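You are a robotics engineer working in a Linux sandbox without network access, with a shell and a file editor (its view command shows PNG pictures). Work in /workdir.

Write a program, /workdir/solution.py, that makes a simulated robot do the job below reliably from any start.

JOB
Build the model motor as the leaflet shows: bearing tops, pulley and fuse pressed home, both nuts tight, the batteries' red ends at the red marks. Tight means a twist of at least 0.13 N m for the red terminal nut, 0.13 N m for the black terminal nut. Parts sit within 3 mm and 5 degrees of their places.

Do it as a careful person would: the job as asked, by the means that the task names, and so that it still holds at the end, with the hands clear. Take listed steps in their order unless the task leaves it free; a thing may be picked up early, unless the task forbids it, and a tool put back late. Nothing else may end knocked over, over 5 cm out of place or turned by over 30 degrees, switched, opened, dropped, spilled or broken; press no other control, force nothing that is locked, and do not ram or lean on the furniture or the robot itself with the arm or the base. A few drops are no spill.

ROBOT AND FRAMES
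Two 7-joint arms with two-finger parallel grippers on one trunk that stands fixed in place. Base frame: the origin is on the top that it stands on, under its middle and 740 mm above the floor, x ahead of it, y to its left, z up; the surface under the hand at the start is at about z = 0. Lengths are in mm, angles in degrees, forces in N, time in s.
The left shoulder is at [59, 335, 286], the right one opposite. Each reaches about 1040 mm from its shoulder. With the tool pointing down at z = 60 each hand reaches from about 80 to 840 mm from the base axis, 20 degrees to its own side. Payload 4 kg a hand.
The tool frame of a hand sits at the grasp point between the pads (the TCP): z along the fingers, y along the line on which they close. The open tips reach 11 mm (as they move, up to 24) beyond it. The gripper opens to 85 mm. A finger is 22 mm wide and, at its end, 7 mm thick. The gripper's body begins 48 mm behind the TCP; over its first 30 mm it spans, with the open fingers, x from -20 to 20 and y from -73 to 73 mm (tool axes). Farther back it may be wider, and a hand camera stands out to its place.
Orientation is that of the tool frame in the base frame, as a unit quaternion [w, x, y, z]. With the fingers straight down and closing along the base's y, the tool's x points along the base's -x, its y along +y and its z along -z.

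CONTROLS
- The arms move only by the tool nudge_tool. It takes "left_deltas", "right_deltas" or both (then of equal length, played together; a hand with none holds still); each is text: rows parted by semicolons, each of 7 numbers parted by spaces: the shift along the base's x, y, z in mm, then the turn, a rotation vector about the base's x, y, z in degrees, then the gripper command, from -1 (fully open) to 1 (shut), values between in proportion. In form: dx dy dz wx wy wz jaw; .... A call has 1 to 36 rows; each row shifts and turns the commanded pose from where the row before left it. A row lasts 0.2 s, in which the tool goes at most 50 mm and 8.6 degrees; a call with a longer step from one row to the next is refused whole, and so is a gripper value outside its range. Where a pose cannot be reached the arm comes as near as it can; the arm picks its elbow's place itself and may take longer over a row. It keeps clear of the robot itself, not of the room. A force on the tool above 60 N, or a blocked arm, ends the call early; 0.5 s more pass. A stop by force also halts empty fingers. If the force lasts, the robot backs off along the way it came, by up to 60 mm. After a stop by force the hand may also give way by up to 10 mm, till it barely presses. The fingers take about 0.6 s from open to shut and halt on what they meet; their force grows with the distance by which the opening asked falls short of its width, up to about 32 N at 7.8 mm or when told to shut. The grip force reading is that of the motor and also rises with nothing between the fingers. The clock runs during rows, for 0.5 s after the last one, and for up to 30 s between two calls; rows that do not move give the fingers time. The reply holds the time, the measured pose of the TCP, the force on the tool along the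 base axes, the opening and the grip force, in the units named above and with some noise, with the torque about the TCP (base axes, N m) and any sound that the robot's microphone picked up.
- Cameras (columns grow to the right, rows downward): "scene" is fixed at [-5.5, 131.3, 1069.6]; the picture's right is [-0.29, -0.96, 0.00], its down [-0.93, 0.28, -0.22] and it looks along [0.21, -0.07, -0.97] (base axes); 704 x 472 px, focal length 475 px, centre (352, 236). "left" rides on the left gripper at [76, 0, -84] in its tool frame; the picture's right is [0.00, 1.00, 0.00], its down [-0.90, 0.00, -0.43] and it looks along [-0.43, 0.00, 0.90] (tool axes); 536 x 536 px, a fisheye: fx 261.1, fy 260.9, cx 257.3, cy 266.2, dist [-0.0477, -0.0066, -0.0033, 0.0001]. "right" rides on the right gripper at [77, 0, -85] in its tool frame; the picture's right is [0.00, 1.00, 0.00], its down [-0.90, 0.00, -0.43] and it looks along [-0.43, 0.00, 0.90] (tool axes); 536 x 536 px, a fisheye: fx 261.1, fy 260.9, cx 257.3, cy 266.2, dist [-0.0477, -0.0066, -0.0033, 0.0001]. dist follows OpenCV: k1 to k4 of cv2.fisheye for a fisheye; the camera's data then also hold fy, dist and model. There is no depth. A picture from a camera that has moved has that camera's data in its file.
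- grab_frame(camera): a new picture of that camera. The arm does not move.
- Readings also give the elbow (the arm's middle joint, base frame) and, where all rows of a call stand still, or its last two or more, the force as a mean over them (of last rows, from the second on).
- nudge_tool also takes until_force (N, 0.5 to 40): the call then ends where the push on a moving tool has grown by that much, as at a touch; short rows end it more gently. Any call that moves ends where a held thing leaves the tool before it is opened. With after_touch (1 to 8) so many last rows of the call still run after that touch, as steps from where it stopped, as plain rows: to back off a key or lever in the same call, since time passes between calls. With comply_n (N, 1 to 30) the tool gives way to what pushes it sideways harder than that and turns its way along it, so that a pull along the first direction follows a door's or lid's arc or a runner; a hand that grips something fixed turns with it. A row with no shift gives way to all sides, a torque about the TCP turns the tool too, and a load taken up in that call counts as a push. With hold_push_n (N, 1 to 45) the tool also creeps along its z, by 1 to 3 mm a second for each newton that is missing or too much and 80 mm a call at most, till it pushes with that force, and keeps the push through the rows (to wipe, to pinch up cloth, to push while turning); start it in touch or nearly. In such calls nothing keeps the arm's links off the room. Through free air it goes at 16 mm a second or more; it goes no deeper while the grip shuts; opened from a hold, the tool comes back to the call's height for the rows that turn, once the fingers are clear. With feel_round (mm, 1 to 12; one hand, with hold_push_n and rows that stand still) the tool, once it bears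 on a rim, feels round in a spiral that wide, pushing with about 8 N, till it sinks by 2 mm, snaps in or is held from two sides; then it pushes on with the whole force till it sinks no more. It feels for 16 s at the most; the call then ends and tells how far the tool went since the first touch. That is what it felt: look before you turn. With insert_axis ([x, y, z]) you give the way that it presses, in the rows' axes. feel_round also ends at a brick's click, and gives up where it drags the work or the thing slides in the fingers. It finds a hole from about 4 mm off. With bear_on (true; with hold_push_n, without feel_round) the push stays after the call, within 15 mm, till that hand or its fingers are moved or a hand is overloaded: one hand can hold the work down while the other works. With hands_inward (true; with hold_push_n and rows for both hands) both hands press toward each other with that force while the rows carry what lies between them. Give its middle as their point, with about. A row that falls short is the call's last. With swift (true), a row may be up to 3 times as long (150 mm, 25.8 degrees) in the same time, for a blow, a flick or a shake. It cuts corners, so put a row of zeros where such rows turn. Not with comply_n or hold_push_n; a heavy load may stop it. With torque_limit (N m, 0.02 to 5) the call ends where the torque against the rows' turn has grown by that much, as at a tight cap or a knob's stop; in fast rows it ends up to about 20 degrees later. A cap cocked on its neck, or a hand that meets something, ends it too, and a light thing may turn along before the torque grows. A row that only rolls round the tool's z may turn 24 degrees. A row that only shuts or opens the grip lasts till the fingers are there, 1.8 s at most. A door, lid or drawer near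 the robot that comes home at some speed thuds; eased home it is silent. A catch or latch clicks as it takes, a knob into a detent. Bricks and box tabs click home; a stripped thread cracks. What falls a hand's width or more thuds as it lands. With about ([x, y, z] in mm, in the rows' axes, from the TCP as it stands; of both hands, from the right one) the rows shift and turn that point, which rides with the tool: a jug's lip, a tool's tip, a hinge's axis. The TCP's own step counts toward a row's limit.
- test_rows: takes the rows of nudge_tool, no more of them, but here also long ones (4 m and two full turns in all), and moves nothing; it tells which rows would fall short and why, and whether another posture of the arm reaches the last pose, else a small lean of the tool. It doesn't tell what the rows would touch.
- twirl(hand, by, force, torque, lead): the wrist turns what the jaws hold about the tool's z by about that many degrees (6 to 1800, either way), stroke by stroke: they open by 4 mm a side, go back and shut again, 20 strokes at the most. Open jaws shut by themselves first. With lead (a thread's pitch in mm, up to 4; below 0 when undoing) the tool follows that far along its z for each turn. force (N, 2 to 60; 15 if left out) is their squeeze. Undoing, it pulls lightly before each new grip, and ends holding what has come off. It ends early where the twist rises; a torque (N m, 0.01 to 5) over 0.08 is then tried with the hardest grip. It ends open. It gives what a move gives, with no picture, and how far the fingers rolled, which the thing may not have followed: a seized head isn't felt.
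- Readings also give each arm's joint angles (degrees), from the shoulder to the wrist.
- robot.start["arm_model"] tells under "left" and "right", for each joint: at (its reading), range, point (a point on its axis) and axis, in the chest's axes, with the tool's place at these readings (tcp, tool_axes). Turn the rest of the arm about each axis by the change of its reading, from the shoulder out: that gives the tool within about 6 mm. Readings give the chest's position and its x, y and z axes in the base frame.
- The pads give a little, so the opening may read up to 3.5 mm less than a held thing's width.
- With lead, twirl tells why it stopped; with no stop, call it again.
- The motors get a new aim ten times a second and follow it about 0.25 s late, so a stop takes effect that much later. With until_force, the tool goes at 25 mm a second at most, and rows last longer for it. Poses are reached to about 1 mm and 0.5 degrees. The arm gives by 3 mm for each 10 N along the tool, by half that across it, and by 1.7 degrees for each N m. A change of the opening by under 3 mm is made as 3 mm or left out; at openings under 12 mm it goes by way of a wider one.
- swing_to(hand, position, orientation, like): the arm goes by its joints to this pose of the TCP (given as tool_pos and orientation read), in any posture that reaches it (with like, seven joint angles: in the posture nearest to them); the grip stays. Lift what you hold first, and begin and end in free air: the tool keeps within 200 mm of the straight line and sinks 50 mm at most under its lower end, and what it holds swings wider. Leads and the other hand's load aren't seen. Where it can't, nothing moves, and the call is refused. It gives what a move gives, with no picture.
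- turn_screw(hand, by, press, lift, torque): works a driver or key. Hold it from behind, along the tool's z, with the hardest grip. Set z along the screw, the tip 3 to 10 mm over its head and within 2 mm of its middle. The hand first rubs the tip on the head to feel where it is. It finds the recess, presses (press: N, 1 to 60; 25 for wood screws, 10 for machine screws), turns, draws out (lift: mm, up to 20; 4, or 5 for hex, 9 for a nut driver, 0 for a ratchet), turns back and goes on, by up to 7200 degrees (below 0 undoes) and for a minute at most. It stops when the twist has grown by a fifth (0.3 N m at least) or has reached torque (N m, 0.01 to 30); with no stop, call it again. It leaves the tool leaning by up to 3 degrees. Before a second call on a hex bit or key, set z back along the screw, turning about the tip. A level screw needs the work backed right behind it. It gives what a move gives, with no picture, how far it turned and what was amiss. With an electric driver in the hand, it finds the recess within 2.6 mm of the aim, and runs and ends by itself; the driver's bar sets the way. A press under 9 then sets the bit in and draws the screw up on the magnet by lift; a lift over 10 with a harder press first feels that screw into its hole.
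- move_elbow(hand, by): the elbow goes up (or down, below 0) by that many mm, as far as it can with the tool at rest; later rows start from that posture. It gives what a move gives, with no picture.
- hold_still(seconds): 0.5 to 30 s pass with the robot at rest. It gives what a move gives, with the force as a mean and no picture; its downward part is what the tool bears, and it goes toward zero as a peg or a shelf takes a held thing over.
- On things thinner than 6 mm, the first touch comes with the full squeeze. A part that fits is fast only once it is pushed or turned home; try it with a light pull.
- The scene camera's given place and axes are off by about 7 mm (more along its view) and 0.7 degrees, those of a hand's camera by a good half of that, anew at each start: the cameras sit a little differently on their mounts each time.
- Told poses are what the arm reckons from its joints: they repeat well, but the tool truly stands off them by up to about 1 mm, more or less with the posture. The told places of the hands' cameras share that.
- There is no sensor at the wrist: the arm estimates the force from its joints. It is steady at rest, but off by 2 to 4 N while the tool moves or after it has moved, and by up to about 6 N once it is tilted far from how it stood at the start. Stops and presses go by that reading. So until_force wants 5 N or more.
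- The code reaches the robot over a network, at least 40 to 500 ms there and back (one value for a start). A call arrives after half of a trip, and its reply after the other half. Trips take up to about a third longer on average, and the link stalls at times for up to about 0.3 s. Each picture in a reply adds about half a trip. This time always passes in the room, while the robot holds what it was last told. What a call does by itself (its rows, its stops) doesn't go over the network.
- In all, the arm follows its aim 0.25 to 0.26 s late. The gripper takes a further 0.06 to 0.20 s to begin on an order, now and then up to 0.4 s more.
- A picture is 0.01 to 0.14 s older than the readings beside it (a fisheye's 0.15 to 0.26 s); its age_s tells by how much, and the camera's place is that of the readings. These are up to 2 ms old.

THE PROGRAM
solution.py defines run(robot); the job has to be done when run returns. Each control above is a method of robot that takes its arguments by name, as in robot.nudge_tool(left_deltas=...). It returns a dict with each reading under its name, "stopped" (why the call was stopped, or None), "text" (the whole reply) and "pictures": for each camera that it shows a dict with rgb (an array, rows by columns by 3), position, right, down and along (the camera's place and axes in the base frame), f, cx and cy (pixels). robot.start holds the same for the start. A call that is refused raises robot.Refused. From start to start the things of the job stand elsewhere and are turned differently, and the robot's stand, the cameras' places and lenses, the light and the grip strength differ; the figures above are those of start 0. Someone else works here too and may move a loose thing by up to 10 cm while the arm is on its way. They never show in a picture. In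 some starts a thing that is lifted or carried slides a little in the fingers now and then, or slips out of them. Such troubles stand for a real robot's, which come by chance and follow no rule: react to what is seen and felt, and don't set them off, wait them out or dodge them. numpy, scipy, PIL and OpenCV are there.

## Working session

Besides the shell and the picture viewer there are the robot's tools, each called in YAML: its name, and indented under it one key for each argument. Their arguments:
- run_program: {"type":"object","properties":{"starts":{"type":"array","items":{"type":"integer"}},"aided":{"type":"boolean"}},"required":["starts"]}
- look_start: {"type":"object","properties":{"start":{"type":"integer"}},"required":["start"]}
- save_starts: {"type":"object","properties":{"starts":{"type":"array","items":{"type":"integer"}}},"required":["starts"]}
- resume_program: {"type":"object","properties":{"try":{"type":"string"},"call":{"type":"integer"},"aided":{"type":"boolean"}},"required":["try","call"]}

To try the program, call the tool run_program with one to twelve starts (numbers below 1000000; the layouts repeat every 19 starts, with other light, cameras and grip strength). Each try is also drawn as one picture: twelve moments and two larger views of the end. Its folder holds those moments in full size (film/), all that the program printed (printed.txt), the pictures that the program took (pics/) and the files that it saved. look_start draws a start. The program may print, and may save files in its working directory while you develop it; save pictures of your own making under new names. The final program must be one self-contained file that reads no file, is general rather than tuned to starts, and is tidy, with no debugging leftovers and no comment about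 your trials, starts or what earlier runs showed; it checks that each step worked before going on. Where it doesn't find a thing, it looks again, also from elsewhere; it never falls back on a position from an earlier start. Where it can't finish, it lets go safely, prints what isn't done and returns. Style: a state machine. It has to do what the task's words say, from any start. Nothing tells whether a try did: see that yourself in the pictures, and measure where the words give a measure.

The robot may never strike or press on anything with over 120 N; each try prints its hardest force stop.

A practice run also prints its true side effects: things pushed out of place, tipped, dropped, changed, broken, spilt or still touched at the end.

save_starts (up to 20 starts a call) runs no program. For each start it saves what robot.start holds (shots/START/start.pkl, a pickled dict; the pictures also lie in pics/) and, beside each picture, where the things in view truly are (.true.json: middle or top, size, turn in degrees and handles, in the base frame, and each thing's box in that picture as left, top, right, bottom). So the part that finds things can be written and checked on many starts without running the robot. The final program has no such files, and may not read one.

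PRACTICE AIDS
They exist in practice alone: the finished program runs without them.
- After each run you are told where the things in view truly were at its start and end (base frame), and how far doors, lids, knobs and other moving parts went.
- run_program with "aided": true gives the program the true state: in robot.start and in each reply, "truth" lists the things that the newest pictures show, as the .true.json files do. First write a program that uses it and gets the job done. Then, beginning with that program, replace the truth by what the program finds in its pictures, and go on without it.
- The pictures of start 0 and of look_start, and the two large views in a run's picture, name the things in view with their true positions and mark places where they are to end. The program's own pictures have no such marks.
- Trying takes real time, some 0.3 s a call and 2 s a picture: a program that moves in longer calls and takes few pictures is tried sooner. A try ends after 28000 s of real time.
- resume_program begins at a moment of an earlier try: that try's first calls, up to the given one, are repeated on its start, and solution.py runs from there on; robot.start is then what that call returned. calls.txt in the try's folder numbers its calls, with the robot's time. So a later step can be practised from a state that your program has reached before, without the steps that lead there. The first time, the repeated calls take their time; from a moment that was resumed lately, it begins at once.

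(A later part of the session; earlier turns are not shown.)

```bash
cd /workdir && cat src/d_view.py src/e_kit.py
```

```text
# ---------------------------------------------------------------------------
# Pictures, and fitting a shape's pose to the edges in them
# ---------------------------------------------------------------------------

SHINY = {"metal", "steel", "core", "brass", "hole"}

# Each material: boxes of hue (degrees), saturation and brightness (1 is the picture's median).
ANY = (-99, 399)
COPPER = (10, 35), (0.42, 2), (0.15, 9)
STEEL = [(ANY, (-1, 0.08), ANY), (ANY, (-1, 0.45), (-1, 0.6))]
COLOURS = {
    "red": [((-20, 14), (0.3, 2), (0.12, 9))],
    "sleeve": [((0, 22), (0.3, 2), (0.15, 9))],
    "copper": [COPPER],
    "orange": [((17, 43), (0.3, 2), (0.55, 9))],
    "brown": [((8, 50), (0.14, 0.6), (-1, 1.05))],
    "yellow": [((38, 72), (0.24, 2), (0.6, 9))],
    "brass": [((38, 72), (0.26, 2), (0.2, 9))],
    "green": [((135, 178), (0.3, 2), (0.1, 9))],
    "blue": [((211, 240), (0.4, 2), (0.1, 9))],
    "cream": [((15, 80), (0.04, 0.33), (0.7, 9)), (ANY, (-1, 0.12), (1.2, 9))],
    "white": [((-10, 90), (-1, 0.25), (0.4, 9)), (ANY, (-1, 0.07), (1.1, 9)), (ANY, (-1, 0.13), (1.4, 9))],
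    "dark": [(ANY, (-1, 0.38), (-1, 0.45)), (ANY, (-1, 0.06), (-1, 0.85))],
    "table": [((190, 225), (0.06, 0.4), (0.3, 9))],
    "steel": STEEL,
    "core": STEEL + [COPPER],
}


def sample(image, pixels):
    """Bilinear look-up of an image at an array of pixel positions."""
    flat = pixels.reshape(-1, 2).astype(np.float32)
    padded = np.resize(flat, (len(flat) // 256 + 1, 256, 2))
    values = cv2.remap(image, padded, None, cv2.INTER_LINEAR, borderMode=cv2.BORDER_REPLICATE)
    values = values.reshape(-1, *image.shape[2:])[:len(flat)]
    return values.reshape(*pixels.shape[:-1], *image.shape[2:])


def camera_pose(picture):
    directions = np.column_stack([picture["right"], picture["down"], picture["along"]])
    return pose(picture["position"], Rotation.from_matrix(directions).as_matrix())


class Lens:
    """How a camera really sits, as against what the robot tells."""

    def __init__(self):
        self.correction = np.eye(4)


class View:
    """One picture, with the camera's pose and the things that may block its sight."""

    def __init__(self, picture, lens, blockers=()):
        self.rgb = np.array(picture["rgb"], np.uint8)
        self.told, self.lens, self.blockers = camera_pose(picture), lens, blockers
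        self.focal = np.array([picture["f"], picture.get("fy", picture["f"])], float)
        self.centre = np.array([picture["cx"], picture["cy"]], float)
        self.fisheye = picture.get("model") == "fisheye"
        self.maps = {}
        self.bend = np.append(np.array(picture.get("dist", np.zeros(4)), float)[::-1], 1.0)

    @property
    @lru_cache(6)
    def image(self):
        return self.rgb.astype(np.float32)

    @property
    def camera(self):
        return self.told @ self.lens.correction

    @property
    def eye(self):
        return self.camera[:3, 3]

    @cached_property
    def tones(self):
        """Hue, saturation and relative brightness of each pixel."""
        height, width = self.rgb.shape[:2]
        grey = self.image[int(0.82 * height):int(0.93 * height), int(0.41 * width):int(0.56 * width)].mean((0, 1))
        balanced = (self.image + 3) * (grey[1] / grey) ** (0.6 * self.fisheye)
        hue, saturation, value = cv2.split(cv2.cvtColor(balanced, cv2.COLOR_RGB2HSV))
        usual = np.median(value[self.clear > 0.5])
        return np.array([(hue + 60) % 360 - 60, saturation, value / usual], np.float16)

    @cached_property
    def clear(self):
        """1 for the pixels that show the room, 0 for those that show the hand or nothing."""
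        height, width = self.rgb.shape[:2]
        pixels = np.dstack(np.meshgrid(np.arange(2, width, 4), np.arange(2, height, 4))).astype(float)
        seen = self.sees(self.eye + 400 * self.rays(pixels.reshape(-1, 2))).reshape(pixels.shape[:2])
        return cv2.resize(cv2.erode(seen.astype(np.float32), np.ones((3, 3))), (width, height))

    def likeness(self, colour):
        """How much each pixel looks like a material, from 0 to 1; unseen pixels are undecided."""
        if colour not in self.maps:
            tones = self.tones.astype(np.float32)
            like = np.max([np.prod([np.clip(np.minimum(tone - low, high - tone) / softness + 0.5, 0, 1)
                                    for tone, (low, high), softness in zip(tones, box, (8, 0.08, 0.25))], 0)
                           for box in COLOURS[colour]], 0)
            self.maps[colour] = np.uint8(255 * (like * self.clear + 0.3 * (1 - self.clear)))
        return self.maps[colour] / np.float32(255)

    @property
    def roughness(self):
        """How sharply the picture changes at each pixel: small on the bare table and tray floors."""
        level = np.log(cv2.GaussianBlur(self.image, None, 1.0) + 15)
        return np.hypot(*(cv2.Sobel(level, -1, d, 1 - d) / 8 for d in (0, 1))).max(2)

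    def project(self, points):
        local = apply(inverse(self.camera), points)
        if not self.fisheye:
            return self.centre + self.focal * local[..., :2] / np.maximum(local[..., 2:], 1e-6)
        radius = np.maximum(np.hypot(local[..., :1], local[..., 1:2]), 1e-9)
        angle = np.minimum(np.arctan2(radius, local[..., 2:]), 1.5)
        return self.centre + self.focal * local[..., :2] * angle * np.polyval(self.bend, angle ** 2) / radius

    def rays(self, pixels):
        flat = (np.asarray(pixels, float) - self.centre) / self.focal
        if not self.fisheye:
            return unit(np.concatenate([flat, np.ones_like(flat[..., :1])], -1)) @ self.camera[:3, :3].T
        bent = np.maximum(np.linalg.norm(flat, axis=-1, keepdims=True), 1e-9)
        angle = bent
        for _ in range(6):
            angle = np.minimum(bent / np.polyval(self.bend, angle ** 2), 1.5)
        return np.concatenate([flat * np.sin(angle) / bent, np.cos(angle)], -1) @ self.camera[:3, :3].T

    def at_height(self, pixels, z):
        rays = self.rays(pixels)
        return self.eye + rays * ((z - self.eye[2]) / np.minimum(rays[..., 2:], -1e-3))

    def in_picture(self, pixels, border=8):
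        size = np.array(self.rgb.shape[1::-1])
        inside = ((pixels > border) & (pixels < size - 1 - border)).all(-1)
        if self.fisheye:
            inside &= np.linalg.norm(pixels - self.centre, axis=-1) < 0.49 * size[0] - border
        return inside

    def sees(self, points, others=()):
        """Which points are in the picture and not behind a blocker or one of the others."""
        seen = self.in_picture(self.project(points))
        for shape, frame, margin in [*self.blockers, *others]:
            back = inverse(frame)
            eye, local = apply(back, self.eye), apply(back, points)
            aside = np.linalg.norm(np.cross(unit(local - eye), shape.middle - eye), axis=1)
            doubtful = seen & (aside < shape.radius + 2 * margin)
            if doubtful.any():
                seen[doubtful] = ~shape.hides(eye, local[doubtful], margin)
        return seen


def find_edges(image, pixels, normals, expected, reach):
    """Look along each normal for the nearest strong change in the expected direction of colour.

    Gives its offset in pixels and its strength."""
    steps = np.arange(-reach - 1.5, reach + 1.6, 0.5)
    along = np.column_stack([-normals[:, 1], normals[:, 0]])
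    line = pixels[:, None] + steps[:, None] * normals[:, None]
    profile = sum(sample(image, line + k * along[:, None]) for k in (-1, 0, 1)) / 3
    profile = (profile * expected[:, None]).sum(2)
    rise = np.maximum(profile[:, 4:] + profile[:, 3:-1] - profile[:, 1:-3] - profile[:, :-4], 0) / 3
    before, here, after = rise[:, :-2], rise[:, 1:-1], rise[:, 2:]
    offsets = steps[3:-3]
    merit = np.where((here >= before) & (here > after), np.sqrt(here), 0) / (1 + (offsets / reach) ** 2)
    rows, best = np.arange(len(pixels)), merit.argmax(1)
    before, here, after = before[rows, best], here[rows, best], after[rows, best]
    fine = 0.25 * (before - after) / np.minimum(before - 2 * here + after, -1e-6)
    return offsets[best] + np.clip(fine, -0.5, 0.5), np.where(merit[rows, best] > 0, here, 0)


def shade(normals, frame):
    """Rough brightness of faces that are lit from above."""
    return 0.58 + 0.42 * np.maximum(normals @ frame[2, :3], -0.3)


class Contour:
    """The edges and faces of a shape that one view should show at about a given pose."""

    def __init__(self, shape, frame, view, others=()):
        eye = apply(inverse(frame), view.eye)
        point, tangent, across = shape.outline(eye)
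        keep = view.sees(apply(frame, point + 0.6 * across), others)
        self.view, self.point, self.tangent, self.across = view, point[keep], tangent[keep], across[keep]
        self.sides = [shape.cast(eye, self.point + s * self.across) for s in (-0.3, 0.3)]
        skin, normal, _ = shape.skin
        facing = (unit(eye - skin) * normal).sum(1) > 0.2
        facing[facing] = ~shape.hides(eye, (skin + 0.1 * normal)[facing])
        facing[facing] = view.sees(apply(frame, skin[facing]), others)
        self.skin, self.skin_normal, self.skin_colour = (v[facing] for v in shape.skin)

    def place(self, frame):
        """Points in space, their pixels, the normals in the picture, and the pixels that each
        point moves along its normal for a shift along x, y and z."""
        points = apply(frame, self.point)
        pixels = self.view.project(points)
        rates = (self.view.project(points[:, None] + 0.1 * np.eye(3)) - pixels[:, None]) / 0.1
        along, across = (np.einsum("nk,nkp->np", v @ frame[:3, :3].T, rates) for v in (self.tangent, self.across))
        normals = unit(np.column_stack([-along[:, 1], along[:, 0]]))
        normals *= np.where((normals * across).sum(1) < 0, -1.0, 1.0)[:, None]
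        return points, pixels, normals, np.einsum("nkp,np->nk", rates, normals)

    def contrast(self, frame, pixels, normals, reach):
        """The change of colour to be expected across each edge.

        Matt faces take the colour that the picture shows for their material, shaded by their
        slope; holes are darker; background and shiny faces are read from beside the edge."""
        image = self.view.image
        seen = sample(image, self.view.project(apply(frame, self.skin))) / shade(self.skin_normal, frame)[:, None]
        materials = {name: np.median(seen[self.skin_colour == name], axis=0)
                     for name in set(self.skin_colour) - SHINY}
        tones = []
        for sign, (colour, normal) in zip((-1, 1), self.sides):
            tone = sample(image, pixels + sign * (1 + reach) * normals)
            for name, material in materials.items():
                tone[colour == name] = material * shade(normal[colour == name], frame)[:, None]
            tones.append(tone)
        for (colour, _), tone, other in zip(self.sides, tones, tones[::-1]):
            tone[colour == "hole"] = 0.45 * other[colour == "hole"]
        return tones[1] - tones[0]

    def measure(self, frame, pivot, reach):
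        """For each edge sample: how it moves with the pose, with a spread of bright into dark and
        with a swelling of the shape; then its offset, its weight, and how plain it should be."""
        points, pixels, normals, rates = self.place(frame)
        contrast = self.contrast(frame, pixels, normals, reach)
        offsets, strength = find_edges(self.view.image, pixels, normals, unit(contrast), reach)
        expected = np.clip(np.linalg.norm(contrast, axis=1) / 30 - 0.3, 0, 1)
        jacobian = np.column_stack([rates, np.cross(points - pivot, rates),
                                    np.tanh(2 * unit(contrast).sum(1)), self.sides[1][0] == ""])
        weights = expected * np.clip(strength / 15 - 0.15, 0, 1)
        return jacobian, offsets, weights, np.maximum(expected, 0.4 * jacobian[:, 7])


Fit = namedtuple("Fit", "frame support contours")


def fit(shape, frame, views, spread, reaches, others=(), prior=None, basis=np.eye(3)):
    """Move a shape onto the edges that the views show.

    spread holds three shifts and three turns, along and about the axes of basis, by which the
    pose may well differ from the prior; reaches are the search widths in pixels, round by round.
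    support tells what share of the expected edges was found."""
    prior = frame if prior is None else prior
    contours = [c for c in (Contour(shape, frame, v, others) for v in views) if len(c.point) > 5]
    if not contours:
        return Fit(frame, 0.0, contours)
    both = np.kron(np.eye(2), basis)
    stiffness = np.diag(np.full(8, 15.0))
    stiffness[:6, :6] = both @ np.diag(np.r_[spread[:3], np.radians(spread[3:])] ** -2.0) @ both.T
    for reach in reaches:
        pivot = apply(frame, shape.middle)
        jacobian, offsets, weights, expected = map(
            np.concatenate, zip(*(c.measure(frame, pivot, reach) for c in contours)))
        home = np.r_[apply(prior, shape.middle) - pivot, np.radians(rotvec(prior[:3, :3] @ frame[:3, :3].T)), 0, 0]
        step, misses = np.zeros(8), offsets
        for softness in (1.0, 0.6, 0.4, 0.3, 0.25, 0.25):
            weighted = jacobian.T * weights / (1 + (misses / (softness * reach)) ** 2)
            step = np.linalg.solve(weighted @ jacobian + stiffness, weighted @ offsets + stiffness @ home)
            misses = offsets - jacobian @ step
        frame = pose(pivot) @ twist(step[:6]) @ pose(-pivot) @ frame
    support = (np.minimum(2 * weights, expected) * np.exp(-misses ** 2)).sum() / (expected.sum() + 3)
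    return Fit(frame, float(support), contours)


# ---------------------------------------------------------------------------
# The kit: its parts, how they may lie and be held, and the steps of the leaflet
# ---------------------------------------------------------------------------

TABLE, TRAY, PLATE = 0.0, 5.0, 14.0
FLOOR = (TABLE + TRAY) / 2
AXIS_Y, AXIS_Z = 26.0, 57.7
BOTH = (-1, 1)

UPRIGHT = np.eye(3)
ON_FACE, ON_EDGE, ON_HEAD = turn(EY, 90), turn(EX, 90), turn(EX, 180)
HALF_TURNS = [UPRIGHT, turn(EZ, 180)]
FLIPS = HALF_TURNS + [turn(EX, 180), turn(EY, 180)]


class Kind:
    """A kind of part.

    grips: (closing axis, x, y, z bounds) of the places where the pads may close on it;
    rests: the ways in which it may lie; alike: turns about its middle that leave it the same;
    round_axis: the axis about which any turn leaves it the same; stands: the rests in which it
    may be set down to be taken from above."""

    def __init__(self, name, colour, solids, grips, rests, alike=(UPRIGHT,), round_axis=None, spacing=1.2,
                 stands=(UPRIGHT,)):
        self.name, self.colour, self.shape = name, colour, Shape(solids, spacing)
        self.grips, self.rests, self.round_axis, self.stands = grips, rests, round_axis, list(stands)
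        self.waist = min(min(self.shape.high - self.shape.low) / 2, 16)
        middle = pose(self.shape.middle)
        self.alike = [middle @ pose(rotation=r) @ inverse(middle) for r in alike]

    @cached_property
    def lies(self):
        """For each rest, frames turned all ways about the vertical, the coloured faces over the origin."""
        step = min(np.degrees(3 * self.shape.spacing / self.shape.radius), 10)
        anchor = self.shape.skin[0][self.shape.skin[2] == self.colour].mean(0)
        lies = []
        for rest in self.rests:
            first = self.resting(rest, (0, 0, 0))
            first = shifted(first, -apply(first, anchor) * (1, 1, 0))
            same = [gap(self.nearest(pose(rotation=turn(EZ, a)) @ first, first), first)[1] < 1 for a in (90, 180)]
            span = 1 if same[0] else 180 if same[1] else 360
            lies.append([pose(rotation=turn(EZ, yaw)) @ first for yaw in ticks(0, span, step)])
        return lies

    def spins(self, frame):
        """The frame turned about the part's round axis, if it has one; a lying part keeps y near level."""
        if self.round_axis is None:
            return [frame]
        axis, angles = frame[:3, :3] @ self.round_axis, range(0, 360, 15)
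        if abs(axis[2]) < 0.9:
            frame = self.spun(frame, np.cross(EZ, axis))
            angles = [a + b for a in (0, 180) for b in (0, 4, -4, 8, -8, 15, -15, 24, -24)]
        return [frame @ pose(rotation=turn(self.round_axis, angle)) for angle in angles]

    def variants(self, frame):
        """All frames that describe the part standing at this frame."""
        return [spin for a in self.alike for spin in self.spins(frame @ a)]

    def spun(self, frame, y):
        """The frame turned about the round axis till its y axis is nearest to y."""
        local = y @ frame[:3, :3]
        angle = np.degrees(np.arctan2(np.cross(EY, local) @ self.round_axis, local[1]))
        return frame @ pose(rotation=turn(self.round_axis, angle))

    def nearest(self, frame, goal):
        """Of all frames that describe the part standing at frame, the one most like goal."""
        frames = [frame @ a for a in self.alike]
        if self.round_axis is not None:
            frames = [self.spun(f, goal[:3, 1]) for f in frames]
        return min(frames, key=lambda f: gap(f, goal)[1])

    def steadied(self, frame):
        """The frame with a slight lean taken out, or None if the part leans far."""
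        lean = frame[2, :3]
        if self.round_axis is not None and abs(lean @ self.round_axis) < 0.7:
            upward = unit(lean - self.round_axis * (lean @ self.round_axis))
        else:
            upward = np.round(0.7 * lean)
        if not upward.any() or slope(lean, upward) > 12:
            return None
        middle = pose(self.shape.middle)
        return frame @ middle @ twist(np.r_[0, 0, 0, np.cross(upward, lean)]) @ inverse(middle)

    def foot(self, frame):
        """The height of the part's lowest point."""
        return float((self.shape.cloud @ frame[2, :3]).min() + frame[2, 3])

    def resting(self, rotation, position):
        """The frame of the part with its middle over a position and its lowest point on it."""
        drop = self.foot(pose(rotation=rotation))
        return pose(np.array(position, float) - [*(rotation @ self.shape.middle)[:2], drop], rotation)


def yoke_side(s):
    return ([Box((-19.8, 19.8), (35.5 * s, 38.2 * s), (0, 45), "steel"),
             Box((-17.8, 17.8), (22.5 * s, 33.5 * s), (3.2, 28.5), "dark")]
            + walls((0, 28 * s), (35.6, 11), 1.7, (3.2, 37.8), "dark"))


def magnet(name, colour):
    bounds = (-17, 17), (-5, 5), (0, 30)
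    return Kind(name, colour, [Box(*bounds, colour)], [(1, *bounds), (0, *bounds)],
                [UPRIGHT, ON_EDGE, ON_FACE], FLIPS)


def nut(name, colour):
    return Kind(name, colour,
                [Cylinder(2, (0, 3.2), 6, colour), Cylinder(2, (3.2, 14.4), 9.3, colour),
                 disc((0, 0, 14.4), 2.6, EZ, "hole"), disc((0, 0, 0), 2.6, -EZ, "hole")],
                [(1, (0, 0), (-9.3, 9.3), (3.2, 14.4))],
                [UPRIGHT, ON_FACE, turn(EY, 45), turn(EY, 135), ON_HEAD], round_axis=EZ, spacing=1.0,
                stands=[UPRIGHT, ON_FACE])


BASE = Kind(
    "base", "cream",
    [Box((-107.5, 107.5), (-74.5, 74.5), (0, PLATE), "cream", 8)]
    + walls((-24, AXIS_Y), (41, 78), 2.4, (PLATE, 18), "cream")
    + [wall for s in BOTH for wall in walls((62 * s, AXIS_Y), (10.8, 24.8), 2.7, (PLATE, 23), "cream")]
    + [wall for y in (62, -10) for wall in walls((32, y), (17, 17), 2.4, (PLATE, 18), "cream")]
    + [Cylinder(2, (PLATE, 67), 2.3, "metal", (32, y, 0)) for y in (62, -10)]
    + [wall for x in (-68, -6) for wall in walls((x, -52), (52.4, 28), 2.4, (PLATE, 22.6), "dark")]
    + [Box((x - 26.2, x + 26.2), (-66, -38), (PLATE, PLATE + 0.3), "dark") for x in (-68, -6)]
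    + walls((56, -52), (15.6, 4.2), 2.5, (PLATE, 21.7), "dark")
    + [disc((52, 62, PLATE), 4.8, EZ, "red"), disc((52, -10, PLATE), 4.8, EZ, "dark")],
    [], [UPRIGHT], spacing=2.5)
YOKE = Kind("yoke", "steel", [Box((-19.8, 19.8), (-35.5, 35.5), (0, 3.2), "steel")] + yoke_side(1) + yoke_side(-1),
            [(1, (-20, 20), (-38.3, 38.3), (0, 45)), (1, (-19, 19), (20.8, 38.3), (3, 38)),
             (0, (-19.8, 19.8), (21, 38), (3, 38))],
            [UPRIGHT, ON_FACE, ON_EDGE, ON_HEAD], HALF_TURNS, spacing=1.8, stands=[UPRIGHT, ON_FACE])
RED_MAGNET, BLUE_MAGNET = magnet("red magnet", "red"), magnet("blue magnet", "blue")
POST = Kind("bearing post", "blue",
            [Box((-5, 5), (-12, 12), (0, 9.2), "blue"), Box((-7, 7), (-16, 16), (9.2, 40.3), "blue")]
            + [Box((-7, 7), (3.2 * s, 16 * s), (40.3, 47), "blue") for s in BOTH]
            + [Cylinder(2, (47, 52.8), 2.1, "blue", (0, 10 * s, 0)) for s in BOTH],
            [(axis, (-7, 7), (-16, 16), (9.2, 47)) for axis in (0, 1)],
            [UPRIGHT, ON_FACE, ON_EDGE], HALF_TURNS)
ARMATURE = Kind("armature", "copper",
                [Cylinder(0, (-47, 110), 2.8, "metal"), Cylinder(0, (-18, 18), 18.9, "core"),
                 Cylinder(0, (-22, 22), 13.5, "copper"), Cylinder(0, (22, 46.2), 3.9, "sleeve"),
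                 Cylinder(0, (46.2, 66.2), 7.9, "copper"), Cylinder(0, (-28, -25), 6, "white"),
                 Cylinder(0, (73.5, 76.5), 6, "white"), Cylinder(0, (94.5, 96.5), 5, "metal")],
                [(1, (46.2, 66.2), (-7.9, 7.9), (0, 0))],
                [UPRIGHT, turn(EY, 8)], round_axis=EX, spacing=1.5)
TOP = Kind("bearing top", "white",
           [Box((-6.5, 6.5), (-16.3, 16.3), (0, 12), "white", 4.7)]
           + [disc((0, 10 * s, 6 + 6 * t), 2.25, t * EZ, "hole") for s in BOTH for t in BOTH],
           [(1, (-2, 2), (-16.3, 16.3), (0, 12)), (0, (-6.5, 6.5), (-11, 11), (0, 12))],
           [UPRIGHT, ON_FACE], FLIPS, spacing=1.0)
PULLEY = Kind("pulley", "orange",
              [Cylinder(2, (0, 3.5), 16, "orange"), Cylinder(2, (3.5, 9.7), 13, "orange"),
               Cylinder(2, (9.7, 13.2), 16, "orange"), disc((0, 0, 13.2), 3.4, EZ, "hole"),
               disc((0, 0, 0), 3.4, -EZ, "hole")],
              [(1, (0, 0), (-16, 16), (0, 13.2))], [UPRIGHT, ON_FACE], [UPRIGHT, ON_HEAD], EZ,
              stands=[ON_FACE])
HOLDER = Kind("brush holder", "brown",
              walls((0, 0), (5.8, 5.8), 5.1, (0, 48), "brown")
              + [Box((-4, 4), (8, 19.8), (39.5, 47.3), "brass"), Box((-3, 3), (19.8, 27), (40.5, 46.6), "dark")],
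              [(0, (-8, 8), (-8, 8), (0, 48)), (1, (-8, 8), (-8, 8), (0, 38))],
              [UPRIGHT, ON_FACE, ON_FACE.T, ON_EDGE, turn(EX, -65), ON_HEAD], stands=[UPRIGHT, ON_FACE])
RED_NUT, BLACK_NUT = nut("red nut", "red"), nut("black nut", "dark")
FUSE = Kind("fuse", "yellow", [Box((-9.4, 9.4), (-2.7, 2.7), (0, 12.2), "yellow"),
                     Box((-7.3, 7.3), (-1.5, 1.5), (-6.6, 0), "metal")],
            [(axis, (-9.4, 9.4), (-2.7, 2.7), (0, 12.2)) for axis in (0, 1)]
            + [(2, (-7.3, 7.3), (-2, 2), (-6.6, 12.2))],
            [ON_EDGE, UPRIGHT, ON_HEAD, ON_FACE], HALF_TURNS, spacing=0.8, stands=[ON_EDGE])
BATTERY = Kind("battery", "green", [Cylinder(0, (-23.4, 11.3), 12.9, "green"), Cylinder(0, (11.3, 23.4), 12.9, "red"),
                           Cylinder(0, (23.4, 25.8), 2.5, "metal")],
               [(1, (-23, 23), (-13, 13), (0, 0))], [UPRIGHT, ON_FACE.T], round_axis=EX, spacing=1.5)

# From the commutator's rear end to the outer face of a pulley that is home.
HUB_SPAN = 63.9

# The two stands that hold the armature in its tray, in the frame of the armature lying on them.
STANDS = Shape([Box((x - 4, x + 4), (-15, 15), (-24, 5), "dark") for x in (-36, 86)])

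# seat: the part's frame on the base; depth: how far it slides in, along way; host: the step whose
# part takes it; finish: what is still to be done once it is there; drop: how far short of its
# seat it is let go.
Step = namedtuple("Step", "name kind seat depth host finish way drop", defaults=(None, None, -EZ, 0.0))

STEPS = [
    Step("yoke", YOKE, pose((-24, AXIS_Y, PLATE)), 4.0),
    Step("red magnet", RED_MAGNET, pose((-24, AXIS_Y + 28, 42.7)), 9.3, "yoke"),
    Step("blue magnet", BLUE_MAGNET, pose((-24, AXIS_Y - 28, 42.7)), 9.3, "yoke"),
    Step("rear post", POST, pose((-62, AXIS_Y, 14.3)), 9.0),
    Step("front post", POST, pose((62, AXIS_Y, 14.3)), 9.0),
    Step("armature", ARMATURE, pose((-24.2, AXIS_Y, AXIS_Z)), 6.5),
    Step("rear bearing top", TOP, pose((-62, AXIS_Y, 61.5)), 6.0, "rear post", "press"),
    Step("front bearing top", TOP, pose((62, AXIS_Y, 61.5)), 6.0, "front post", "press"),
    Step("pulley", PULLEY, pose((72.5, AXIS_Y, AXIS_Z), ON_FACE), 13.0, "armature", "pinch", -EX, 1.5),
    Step("red side brush holder", HOLDER, pose((32, 62, PLATE), turn(EZ, 180)), 53.0),
    Step("black side brush holder", HOLDER, pose((32, -10, PLATE)), 53.0),
    Step("red nut", RED_NUT, pose((32, 62, 62)), 5.0, None, "tighten"),
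    Step("black nut", BLACK_NUT, pose((32, -10, 62)), 5.0, None, "tighten"),
    Step("fuse", FUSE, pose((56, -52, 21.7)), 6.6, None, "press"),
    Step("rear battery", BATTERY, pose((-68.6, -52, 27.2)), 8.4, drop=2.0),
    Step("front battery", BATTERY, pose((-6.6, -52, 27.2)), 8.4, drop=2.0),
]
STEP = {step.name: step for step in STEPS}
```

```bash
cd /workdir && cat src/f_search.py src/g_arm.py
```

```text
# ---------------------------------------------------------------------------
# Finding things in pictures
# ---------------------------------------------------------------------------

class Part:
    """A thing of the kit, where it was seen, and how well the pictures bore that out."""

    def __init__(self, kind, frame, score=1.0, trust=1.0):
        self.kind, self.frame, self.score, self.trust = kind, frame, score, trust
        self.misses, self.bumps = 0, np.zeros((0, 3))

    @property
    def middle(self):
        return apply(self.frame, self.kind.shape.middle)

    @property
    def cloud(self):
        return apply(self.frame, self.kind.shape.cloud)

    @property
    def blocker(self):
        return self.kind.shape, self.frame, 0.7

    def covers(self, point):
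        return np.hypot(*(self.cloud[:, :2] - point[:2]).T).min() < 4

    def share_in(self, other):
        local = apply(inverse(other.frame) @ self.frame, self.kind.shape.skin[0][::7])
        return ((local > other.kind.shape.low) & (local < other.kind.shape.high)).all(1).mean()

    def overlaps(self, other):
        return max(self.share_in(other), other.share_in(self)) > 0.25


class Grid:
    """A level grid of square cells between two corners."""

    def __init__(self, low, high, cell):
        self.low, self.cell = np.array(low[:2], float), cell
        self.size = (np.ceil((np.array(high[:2]) - self.low) / cell) + 1).astype(int)
        self.places = self.low + cell * np.indices(self.size).transpose(1, 2, 0)

    def points(self, z):
        return np.dstack([self.places, np.full(self.size, float(z))])

    def cells(self, points):
        return tuple(np.clip(np.round((points[..., :2] - self.low) / self.cell).astype(int), 0, self.size - 1).T)

    def mosaic(self, views, z, layer):
        """The mean over the views of layer(view), nearer views counting more, and its weight."""
        points, total, weights = self.points(z), 0.0, 1e-9
        for view in views:
            pixels = view.project(points)
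            weight = (sample(view.clear, pixels) * view.in_picture(pixels)
                      * (300 / np.linalg.norm(points - view.eye, axis=2)) ** 6)
            total, weights = total + weight * sample(layer(view), pixels), weights + weight
        return total / weights, weights


def spots(kind, views, grid, floor):
    """The places on a grid where a patch of the kind's colour and size shows, the plainest first."""
    size = np.sqrt(np.sort(kind.shape.high - kind.shape.low)[:2].prod())
    like, _ = grid.mosaic(views, floor + kind.waist, lambda v: v.likeness(kind.colour))
    sigma = 0.45 * size / grid.cell
    blob = cv2.GaussianBlur(like, None, sigma) - cv2.GaussianBlur(like, None, 2.5 * sigma)
    peaks = (blob > 0.05) & (blob >= cv2.dilate(blob, np.ones((5, 5))))
    alone = blob * (1 - cv2.GaussianBlur(like, None, 4 * sigma)) ** 3
    return grid.points(floor + kind.waist)[peaks][np.argsort(-alone[peaks])]


def best_views(views, point, radius, count):
    """The nearest views that show the surroundings of a point, each from another side if possible."""
    around = point + radius * np.array([EX, -EX, EY, -EY, 0 * EZ])
    options = [(np.linalg.norm(v.eye - point) * (1 + 1.5 * np.mean(~v.sees(around))), v)
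               for v in views if v.sees(around).sum() >= 3]
    chosen = []
    while options and len(chosen) < count:
        def cost(option):
            apart = min((slope(unit(option[1].eye - point), unit(v.eye - point)) for v in chosen), default=25)
            return option[0] * (1.5 - min(apart, 25) / 50)
        best = min(options, key=cost)
        options.remove(best)
        if not chosen or best[0] < 2 * np.linalg.norm(chosen[0].eye - point):
            chosen.append(best[1])
    return chosen


class Stencil:
    """Scores poses of a part near a point: its colours should show inside its outline, not round it."""

    def __init__(self, kind, views, point, play):
        self.kind, self.views, self.height = kind, views, point[2]
        cell = 1.9 * kind.shape.spacing
        reach = int(np.ceil(play / cell))
        extent = 2 * kind.shape.radius + (reach + 5) * cell
        self.grid = Grid(point - extent, point + extent, cell)
        self.shifts = np.indices((2 * reach + 1,) * 2).reshape(2, -1).T - reach
        self.names = [name for name in COLOURS if name in kind.shape.colours]
        self.labels = np.array([self.names.index(c) + 1 if c in COLOURS else -1 for c in kind.shape.skin[2]])
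        self.layers = []
        for view in views:
            pixels = view.project(self.grid.points(self.height))
            layers = [sample(view.likeness(name), pixels) for name in [kind.colour] + self.names]
            self.layers.append(np.array(layers).ravel())

    def scores(self, frame):
        """The score for each shift of a frame."""
        points, total = apply(frame, self.kind.shape.skin[0]), 0.0
        offsets = self.shifts @ (self.grid.size[1], 1)
        for view, layers in zip(self.views, self.layers):
            way = points - view.eye
            order = np.argsort(-np.einsum("nk,nk->n", way, way))
            drawn = np.zeros(self.grid.size, np.int16)
            drawn[self.grid.cells((view.eye + way * (self.height - view.eye[2]) / way[:, 2:])[order])] = self.labels[order]
            inside = np.flatnonzero(drawn > 0)
            ring = np.flatnonzero((cv2.dilate((drawn != 0).astype(np.uint8), np.ones((5, 5))) > 0) & (drawn == 0))
            inside = inside + drawn.ravel()[inside].astype(int) * drawn.size
            if len(inside):
                total = total + (layers.take(inside + offsets[:, None], mode="clip").mean(1)
                                 - layers.take(ring + offsets[:, None], mode="clip").mean(1))
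        return total / len(self.views) + np.zeros(len(offsets))

    def best(self, frame):
        scores = self.scores(frame)
        shift = self.shifts[scores.argmax()] * self.grid.cell
        return Part(self.kind, shifted(frame, (*shift, 0)), float(scores.max()))


def guesses(kind, views, place, floor):
    """Rough poses for a part that lies near a place: up to two clearly different ones for each rest."""
    stencil = Stencil(kind, views, np.array([*place[:2], floor + kind.waist]), 6 + 0.25 * kind.shape.radius)
    kept = []
    for lies in kind.lies:
        found = sorted((stencil.best(shifted(lie, (*place[:2], floor))) for lie in lies), key=lambda s: -s.score)
        apart = [s for s in found if gap(kind.nearest(s.frame, found[0].frame), found[0].frame)[1] > 50]
        kept += found[:1] + [s for s in apart[:1] if s.score > 0.85 * found[0].score]
    best = max(guess.score for guess in kept)
    return [guess.frame for guess in kept if guess.score > max(0.7 * best, 0.15)]


def reaches(views, point, doubt):
    """Search widths in pixels for a fit that starts up to doubt mm off."""
    first = max(doubt * view.focal[0] / np.linalg.norm(view.eye - point) for view in views)
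    return np.geomspace(np.clip(first, 2.5, 12), 1.5, 4)


def locate_base(view, near):
    """The base's pose as one picture alone shows it, when it stands about at a frame."""
    start = Stencil(BASE, [view], apply(near, (0, 0, PLATE)), 10).best(near).frame
    for doubt, spread in ((7, (8, 8, 3, 1, 1, 4)), (2, (8, 8, 8, 3, 3, 3))):
        found = fit(BASE.shape, start, [view], spread, reaches([view], near[:3, 3], doubt))
        start = found.frame
    return found


def calibrate(lens, views, near):
    """Find how a camera sits from views of the base from several sides; gives the base's pose.

    The lens is left as it was, and None is given, if the views do not agree."""
    fits = [(view, locate_base(view, near)) for view in views]
    seen = [(view.told, inverse(view.camera) @ found.frame) for view, found in fits if found.support > 0.5]
    marks = corners((-80, -60, PLATE), (80, 60, PLATE))[::2]

    def misses(x):
        base = apply(near @ twist(x[6:]), marks)
        return np.array([apply(told @ twist(x[:6]) @ relative, marks) - base for told, relative in seen])

    def residuals(x):
        base = near @ twist(x[6:])
        return np.r_[misses(x).ravel(), x[:3] / 20, x[3:6] * 30, base[2, 3], 300 * base[:2, 2]]

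    if len(seen) < 4:
        return None
    solution = least_squares(residuals, np.zeros(12), loss="soft_l1", f_scale=0.4).x
    if np.median(np.abs(misses(solution))) > 0.5:
        return None
    lens.correction = twist(solution[:6])
    return near @ twist(solution[6:])


def settle(kind, views, frame, doubt, others=()):
    """Fit a lying part that is up to doubt mm off, first as it should rest, then more freely."""
    middle = apply(frame, kind.shape.middle)
    rough = fit(kind.shape, frame, views, (4, 4, 3, 1, 1, 6), reaches(views, middle, doubt), others)
    return fit(kind.shape, rough.frame, views, (2, 2, 2, 4, 4, 4), (2.5, 2, 1.5), others)


def rate(kind, views, found):
    """How well colours and edges together bear out a fitted pose; very plain edges will do alone."""
    colours = Stencil(kind, views, apply(found.frame, kind.shape.middle), 0).scores(found.frame)[0]
    return float(np.sqrt(max(colours, 1.5 * (found.support - 0.5), 0) * found.support))


def identify(kind, views, place, floor, others=(), known=None, trust=1.0):
    """The best pose for a part of this kind near a place, or None.

    A known frame is tried too; its score is multiplied by trust."""
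    near = best_views(views, place, 0.6 * kind.shape.radius, 2)
    found = []
    for frame in guesses(kind, near, place, floor) + ([] if known is None else [known]) if near else []:
        fitted = settle(kind, near, frame, 3 + 0.03 * kind.shape.radius, others)
        sunk = max(-kind.foot(fitted.frame) - 1.5, 0)
        unusual = max((fitted.frame @ a)[2, :3] @ kind.rests[0][2] for a in kind.alike) < 0.95
        weight = np.exp(-sunk / 8 - 0.04 * unusual) * (trust if frame is known else 1)
        found.append(Part(kind, fitted.frame, weight * rate(kind, near, fitted)))
    return max(found, key=lambda s: s.score, default=None)


def steady(kind, views, frame, others):
    """The pose in which a part lies squarely on the table or a tray, if the views allow that."""
    square = kind.steadied(frame)
    if square is None:
        return frame
    fits = [fit(kind.shape, frame, views, (2, 2, 2, 4, 4, 4), (2, 1.5), others)]
    fits[0] = fits[0]._replace(support=0.85 * fits[0].support)
    for floor in (TABLE, TRAY):
        drop = floor - kind.foot(square)
        if abs(drop) < 4:
            fits.append(fit(kind.shape, shifted(square, drop * EZ), views, (2, 2, 0.12, 0.05, 0.05, 4),
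                            (4, 3, 2, 1.5), others))
    trace('steady', [(round(f.support, 2), round(kind.foot(f.frame), 1)) for f in fits])
    return max(fits, key=lambda f: f.support).frame


def search(wanted, views, grid, known, allowed, floor=FLOOR):
    """Look for a list of kinds on a grid, away from the known things; gives the parts found."""
    found, blockers = [], [thing.blocker for thing in known]
    for kind in dict.fromkeys(wanted):
        places = (p for p in spots(kind, views, grid, floor) if allowed(p) and not any(t.covers(p) for t in known))
        found += filter(None, (identify(kind, views, place, floor, blockers)
                               for place in itertools.islice(places, 4 + 2 * wanted.count(kind))))
    taken = []
    for part in sorted(found, key=lambda p: -p.score):
        if (part.score > 0.35 and sum(t.kind is part.kind for t in taken) < wanted.count(part.kind)
                and not any(part.overlaps(thing) for thing in [*known, *taken])):
            taken.append(part)
    return taken


# ---------------------------------------------------------------------------
# The hands and arms
# ---------------------------------------------------------------------------

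class Trouble(Exception):
    """A move or a check has failed; the state machine decides what to do about it."""


class Refusal(Trouble):
    """The robot would not make a move, and nothing has moved."""


FULL_OPENING = 85.0
PAD_LENGTH, PAD_HALF_WIDTH = 37.5, 11.0
TOUCH, PRESS = 6.0, 28.0
TIGHT, PITCH = 0.19, 1.0
NOTHING = np.zeros((0, 3))

# Spheres (x, y, z, radius) that hold a hand and its wrist, in the tool frame.
HAND_SPHERES = np.array(
    [(0, s * y, z, r) for s in BOTH for y, z, r in ((18, 8, 22), (38, -30, 28), (48, -70, 28))]
    + [(0, 0, -80, 42), (-44, 0, -105, 28), (82, 0, -100, 32), (58, 20, -160, 36), (58, -20, -160, 36)]
    + [(0, 0, z, 48) for z in (-130, -175, -220, -265, -310)], float)


def fingertip(width):
    """How far the fingertips reach beyond the TCP at a given opening."""
    return np.sqrt(55 ** 2 - ((width - 13) / 2) ** 2) - 30.9


@lru_cache(None)
def hand_boxes(width):
    """Low and high corners of the boxes that hold the half of a hand on the tool's +y side."""
    tip, y = fingertip(width), width / 2
    return np.array([
        [(-11, y, tip - PAD_LENGTH), (11, y + 7.5, tip)],
        [(-11, y, tip - 40), (11, y + 13, tip - 7)],
        [(-14, y, tip - 55), (14, y + 20, tip - 38)],
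        [(-14.5, y, tip - 60), (14.5, y + 32, tip - 44)],
        [(-20, y, -50), (20, y / 2 + 51, tip - 56)],
        [(-21, 0, -97), (21, 75, -48)],
        [(-42, 0, -190), (42, 44, -94)],
        [(-61, 0, -130), (-30, 23, -78)],
        [(40, 0, -132), (108, 25, -73)],
        [(35, 0, -192), (92, 48, -122)]])


@lru_cache(None)
def hand_shape(width):
    """The part of a hand that its own camera sees."""
    return Shape([Box((a[0], b[0]), (s * a[1], s * b[1]), (a[2], b[2]), "hand")
                  for a, b in hand_boxes(width)[:6] for s in BOTH])


@lru_cache(None)
def hand_corners(width):
    half = np.vstack([corners(*box) for box in hand_boxes(width)])
    return np.vstack([half, half * (1, -1, 1)])


def hand_clearance(tool, width, points):
    """The least distance between the hand and any of the points."""
    local = apply(inverse(tool), points)
    local[:, 1] = np.abs(local[:, 1])
    least = np.inf
    for low, high in hand_boxes(width):
        out = np.maximum(low - local, local - high)
        least = min(least, np.maximum(np.maximum(out[:, 0], out[:, 1]), out[:, 2]).min(initial=np.inf))
    return least


def finger_ends(width):
    """Points on the ends of both fingers."""
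    return np.array([(x, s * (width / 2 + y), fingertip(width)) for x in (-9, 0, 9) for y in (1, 6) for s in BOTH])


def overlap(tool, width, points):
    """How far the pads reach over the faces of a part of that width, given by points on it."""
    x, y, z = apply(inverse(tool), points).T
    return fingertip(width) - z[(np.abs(x) < PAD_HALF_WIDTH) & (np.abs(y) > width / 2 - 1.5)].min(initial=np.inf)


def tool_pose(reply, name):
    w, *vector = reply[name + "_orientation"]
    return pose(reply[name + "_tool_pos"], Rotation.from_quat([*vector, w]).as_matrix())


class Arm:
    """One arm with its hand and camera: its latest readings and its plain moves."""

    def __init__(self, robot, name, sounds):
        start = robot.start
        chest = pose(start["chest position"], Rotation.from_matrix(np.array(start["chest axes"]).T).as_matrix())
        self.robot, self.name, self.lens, self.sounds = robot, name, Lens(), sounds
        self.kinematics = Kinematics(start["arm_model"][name], chest)
        self.side = np.sign(self.kinematics.shoulder[1])
        self.mount = inverse(tool_pose(start, name)) @ camera_pose(start["pictures"][name])
        self.jaw = -1.0
        self.load, self.calibrated = NOTHING, False
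        self.read(start)

    def read(self, reply):
        self.tool = tool_pose(reply, self.name)
        self.joints = np.array(reply[self.name + "_joint angles"], float)
        self.width = float(reply[self.name + "_gripper_width"])
        self.sounds += [sound.strip() for sound in str(reply.get("heard") or "").split(",") if sound]
        trace('read', reply)
        return reply

    def call(self, control, **arguments):
        try:
            return self.read(getattr(self.robot, control)(**arguments))
        except self.robot.Refused as refusal:
            raise Refusal(f"{control} was refused: {refusal}") from None

    def spheres(self, joints):
        """Centres, for each row of joint angles, and radii of spheres that hold the arm and hand."""
        tools, points, _ = self.kinematics.forward(joints)
        hand = HAND_SPHERES[:, :3] @ tools[:, :3, :3].transpose(0, 2, 1) + tools[:, None, :3, 3]
        links = [points[:, a, None] + np.linspace(0.25, 1, 5)[:, None] * (points[:, b] - points[:, a])[:, None]
                 for a, b in ((5, 3), (3, 1))]
        return np.concatenate([hand, *links], 1), np.r_[HAND_SPHERES[:, 3], np.full(10, 55.0)]

    def lowest(self, tool):
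        """Height of the lowest point of the hand and its load."""
        return apply(tool, np.vstack([hand_corners(30), self.load]))[:, 2].min()

    def nudge(self, steps, **options):
        """Play rows of six numbers each, with the grip as it is."""
        rows = "; ".join(" ".join(f"{v:.3f}" for v in (*step, self.jaw)) for step in steps)
        return self.call("nudge_tool", **{self.name + "_deltas": rows}, **options)

    def steps_to(self, goal, pace, start=None):
        start = self.tool if start is None else start
        distance, angle = gap(start, goal)
        count = int(min(max(distance / pace + 0.8, angle / 7 + 1), 34))
        return [np.r_[goal[:3, 3] - start[:3, 3], rotvec(goal[:3, :3] @ start[:3, :3].T)] / count] * count

    def slide(self, goal, pace=24.0):
        """Go straight to a pose through free air."""
        reply = self.nudge(self.steps_to(goal, pace))
        if not reply["stopped"] and 1.5 < gap(self.tool, goal)[0] < 12:
            reply = self.nudge(self.steps_to(goal, pace))
        self.check_arrival(reply, goal)

    def check_arrival(self, reply, goal):
        distance, angle = gap(self.tool, goal)
        if reply["stopped"] or distance > 6 or angle > 4:
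            raise Trouble(f"the {self.name} arm fell {distance:.0f} mm short: {reply['stopped']}")

    def probe(self, goal, pace=1.2, force=TOUCH):
        """Go slowly toward a pose; tells whether something was touched on the way."""
        return self.nudge(self.steps_to(goal, pace), until_force=force)["stopped"] is not None

    def swing(self, goal, joints):
        x, y, z, w = Rotation.from_matrix(goal[:3, :3]).as_quat()
        reply = self.call("swing_to", hand=self.name, position=goal[:3, 3].tolist(),
                          orientation=[float(v) for v in (w, x, y, z)], like=joints.tolist())
        self.check_arrival(reply, goal)

    def open_to(self, width):
        jaw = float(np.clip(1 - 2 * width / FULL_OPENING, -1, 1))
        if jaw != self.jaw:
            self.jaw = jaw
            self.nudge([np.zeros(6)])

    def twirl(self, angle):
        """Screw a nut down by an angle; tells how far the fingers rolled and whether it resisted."""
        reply = self.call("twirl", hand=self.name, by=angle, force=15, torque=TIGHT, lead=PITCH)
        trace('twirl', reply.get("fingers rolled"), reply["stopped"], self.tool[:3, 3], self.width)
        self.jaw = 1 - 2 * self.width / FULL_OPENING
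        return abs(reply.get("fingers rolled", 0.0)), "torque asked" in str(reply["stopped"])

    def look(self):
        self.call("hold_still", seconds=0.5)
        picture = self.robot.grab_frame(camera=self.name)["pictures"][self.name]
        self.tool = camera_pose(picture) @ inverse(self.mount)
        return View(picture, self.lens, [(hand_shape(round(self.width)), self.tool, 1.0)])
```

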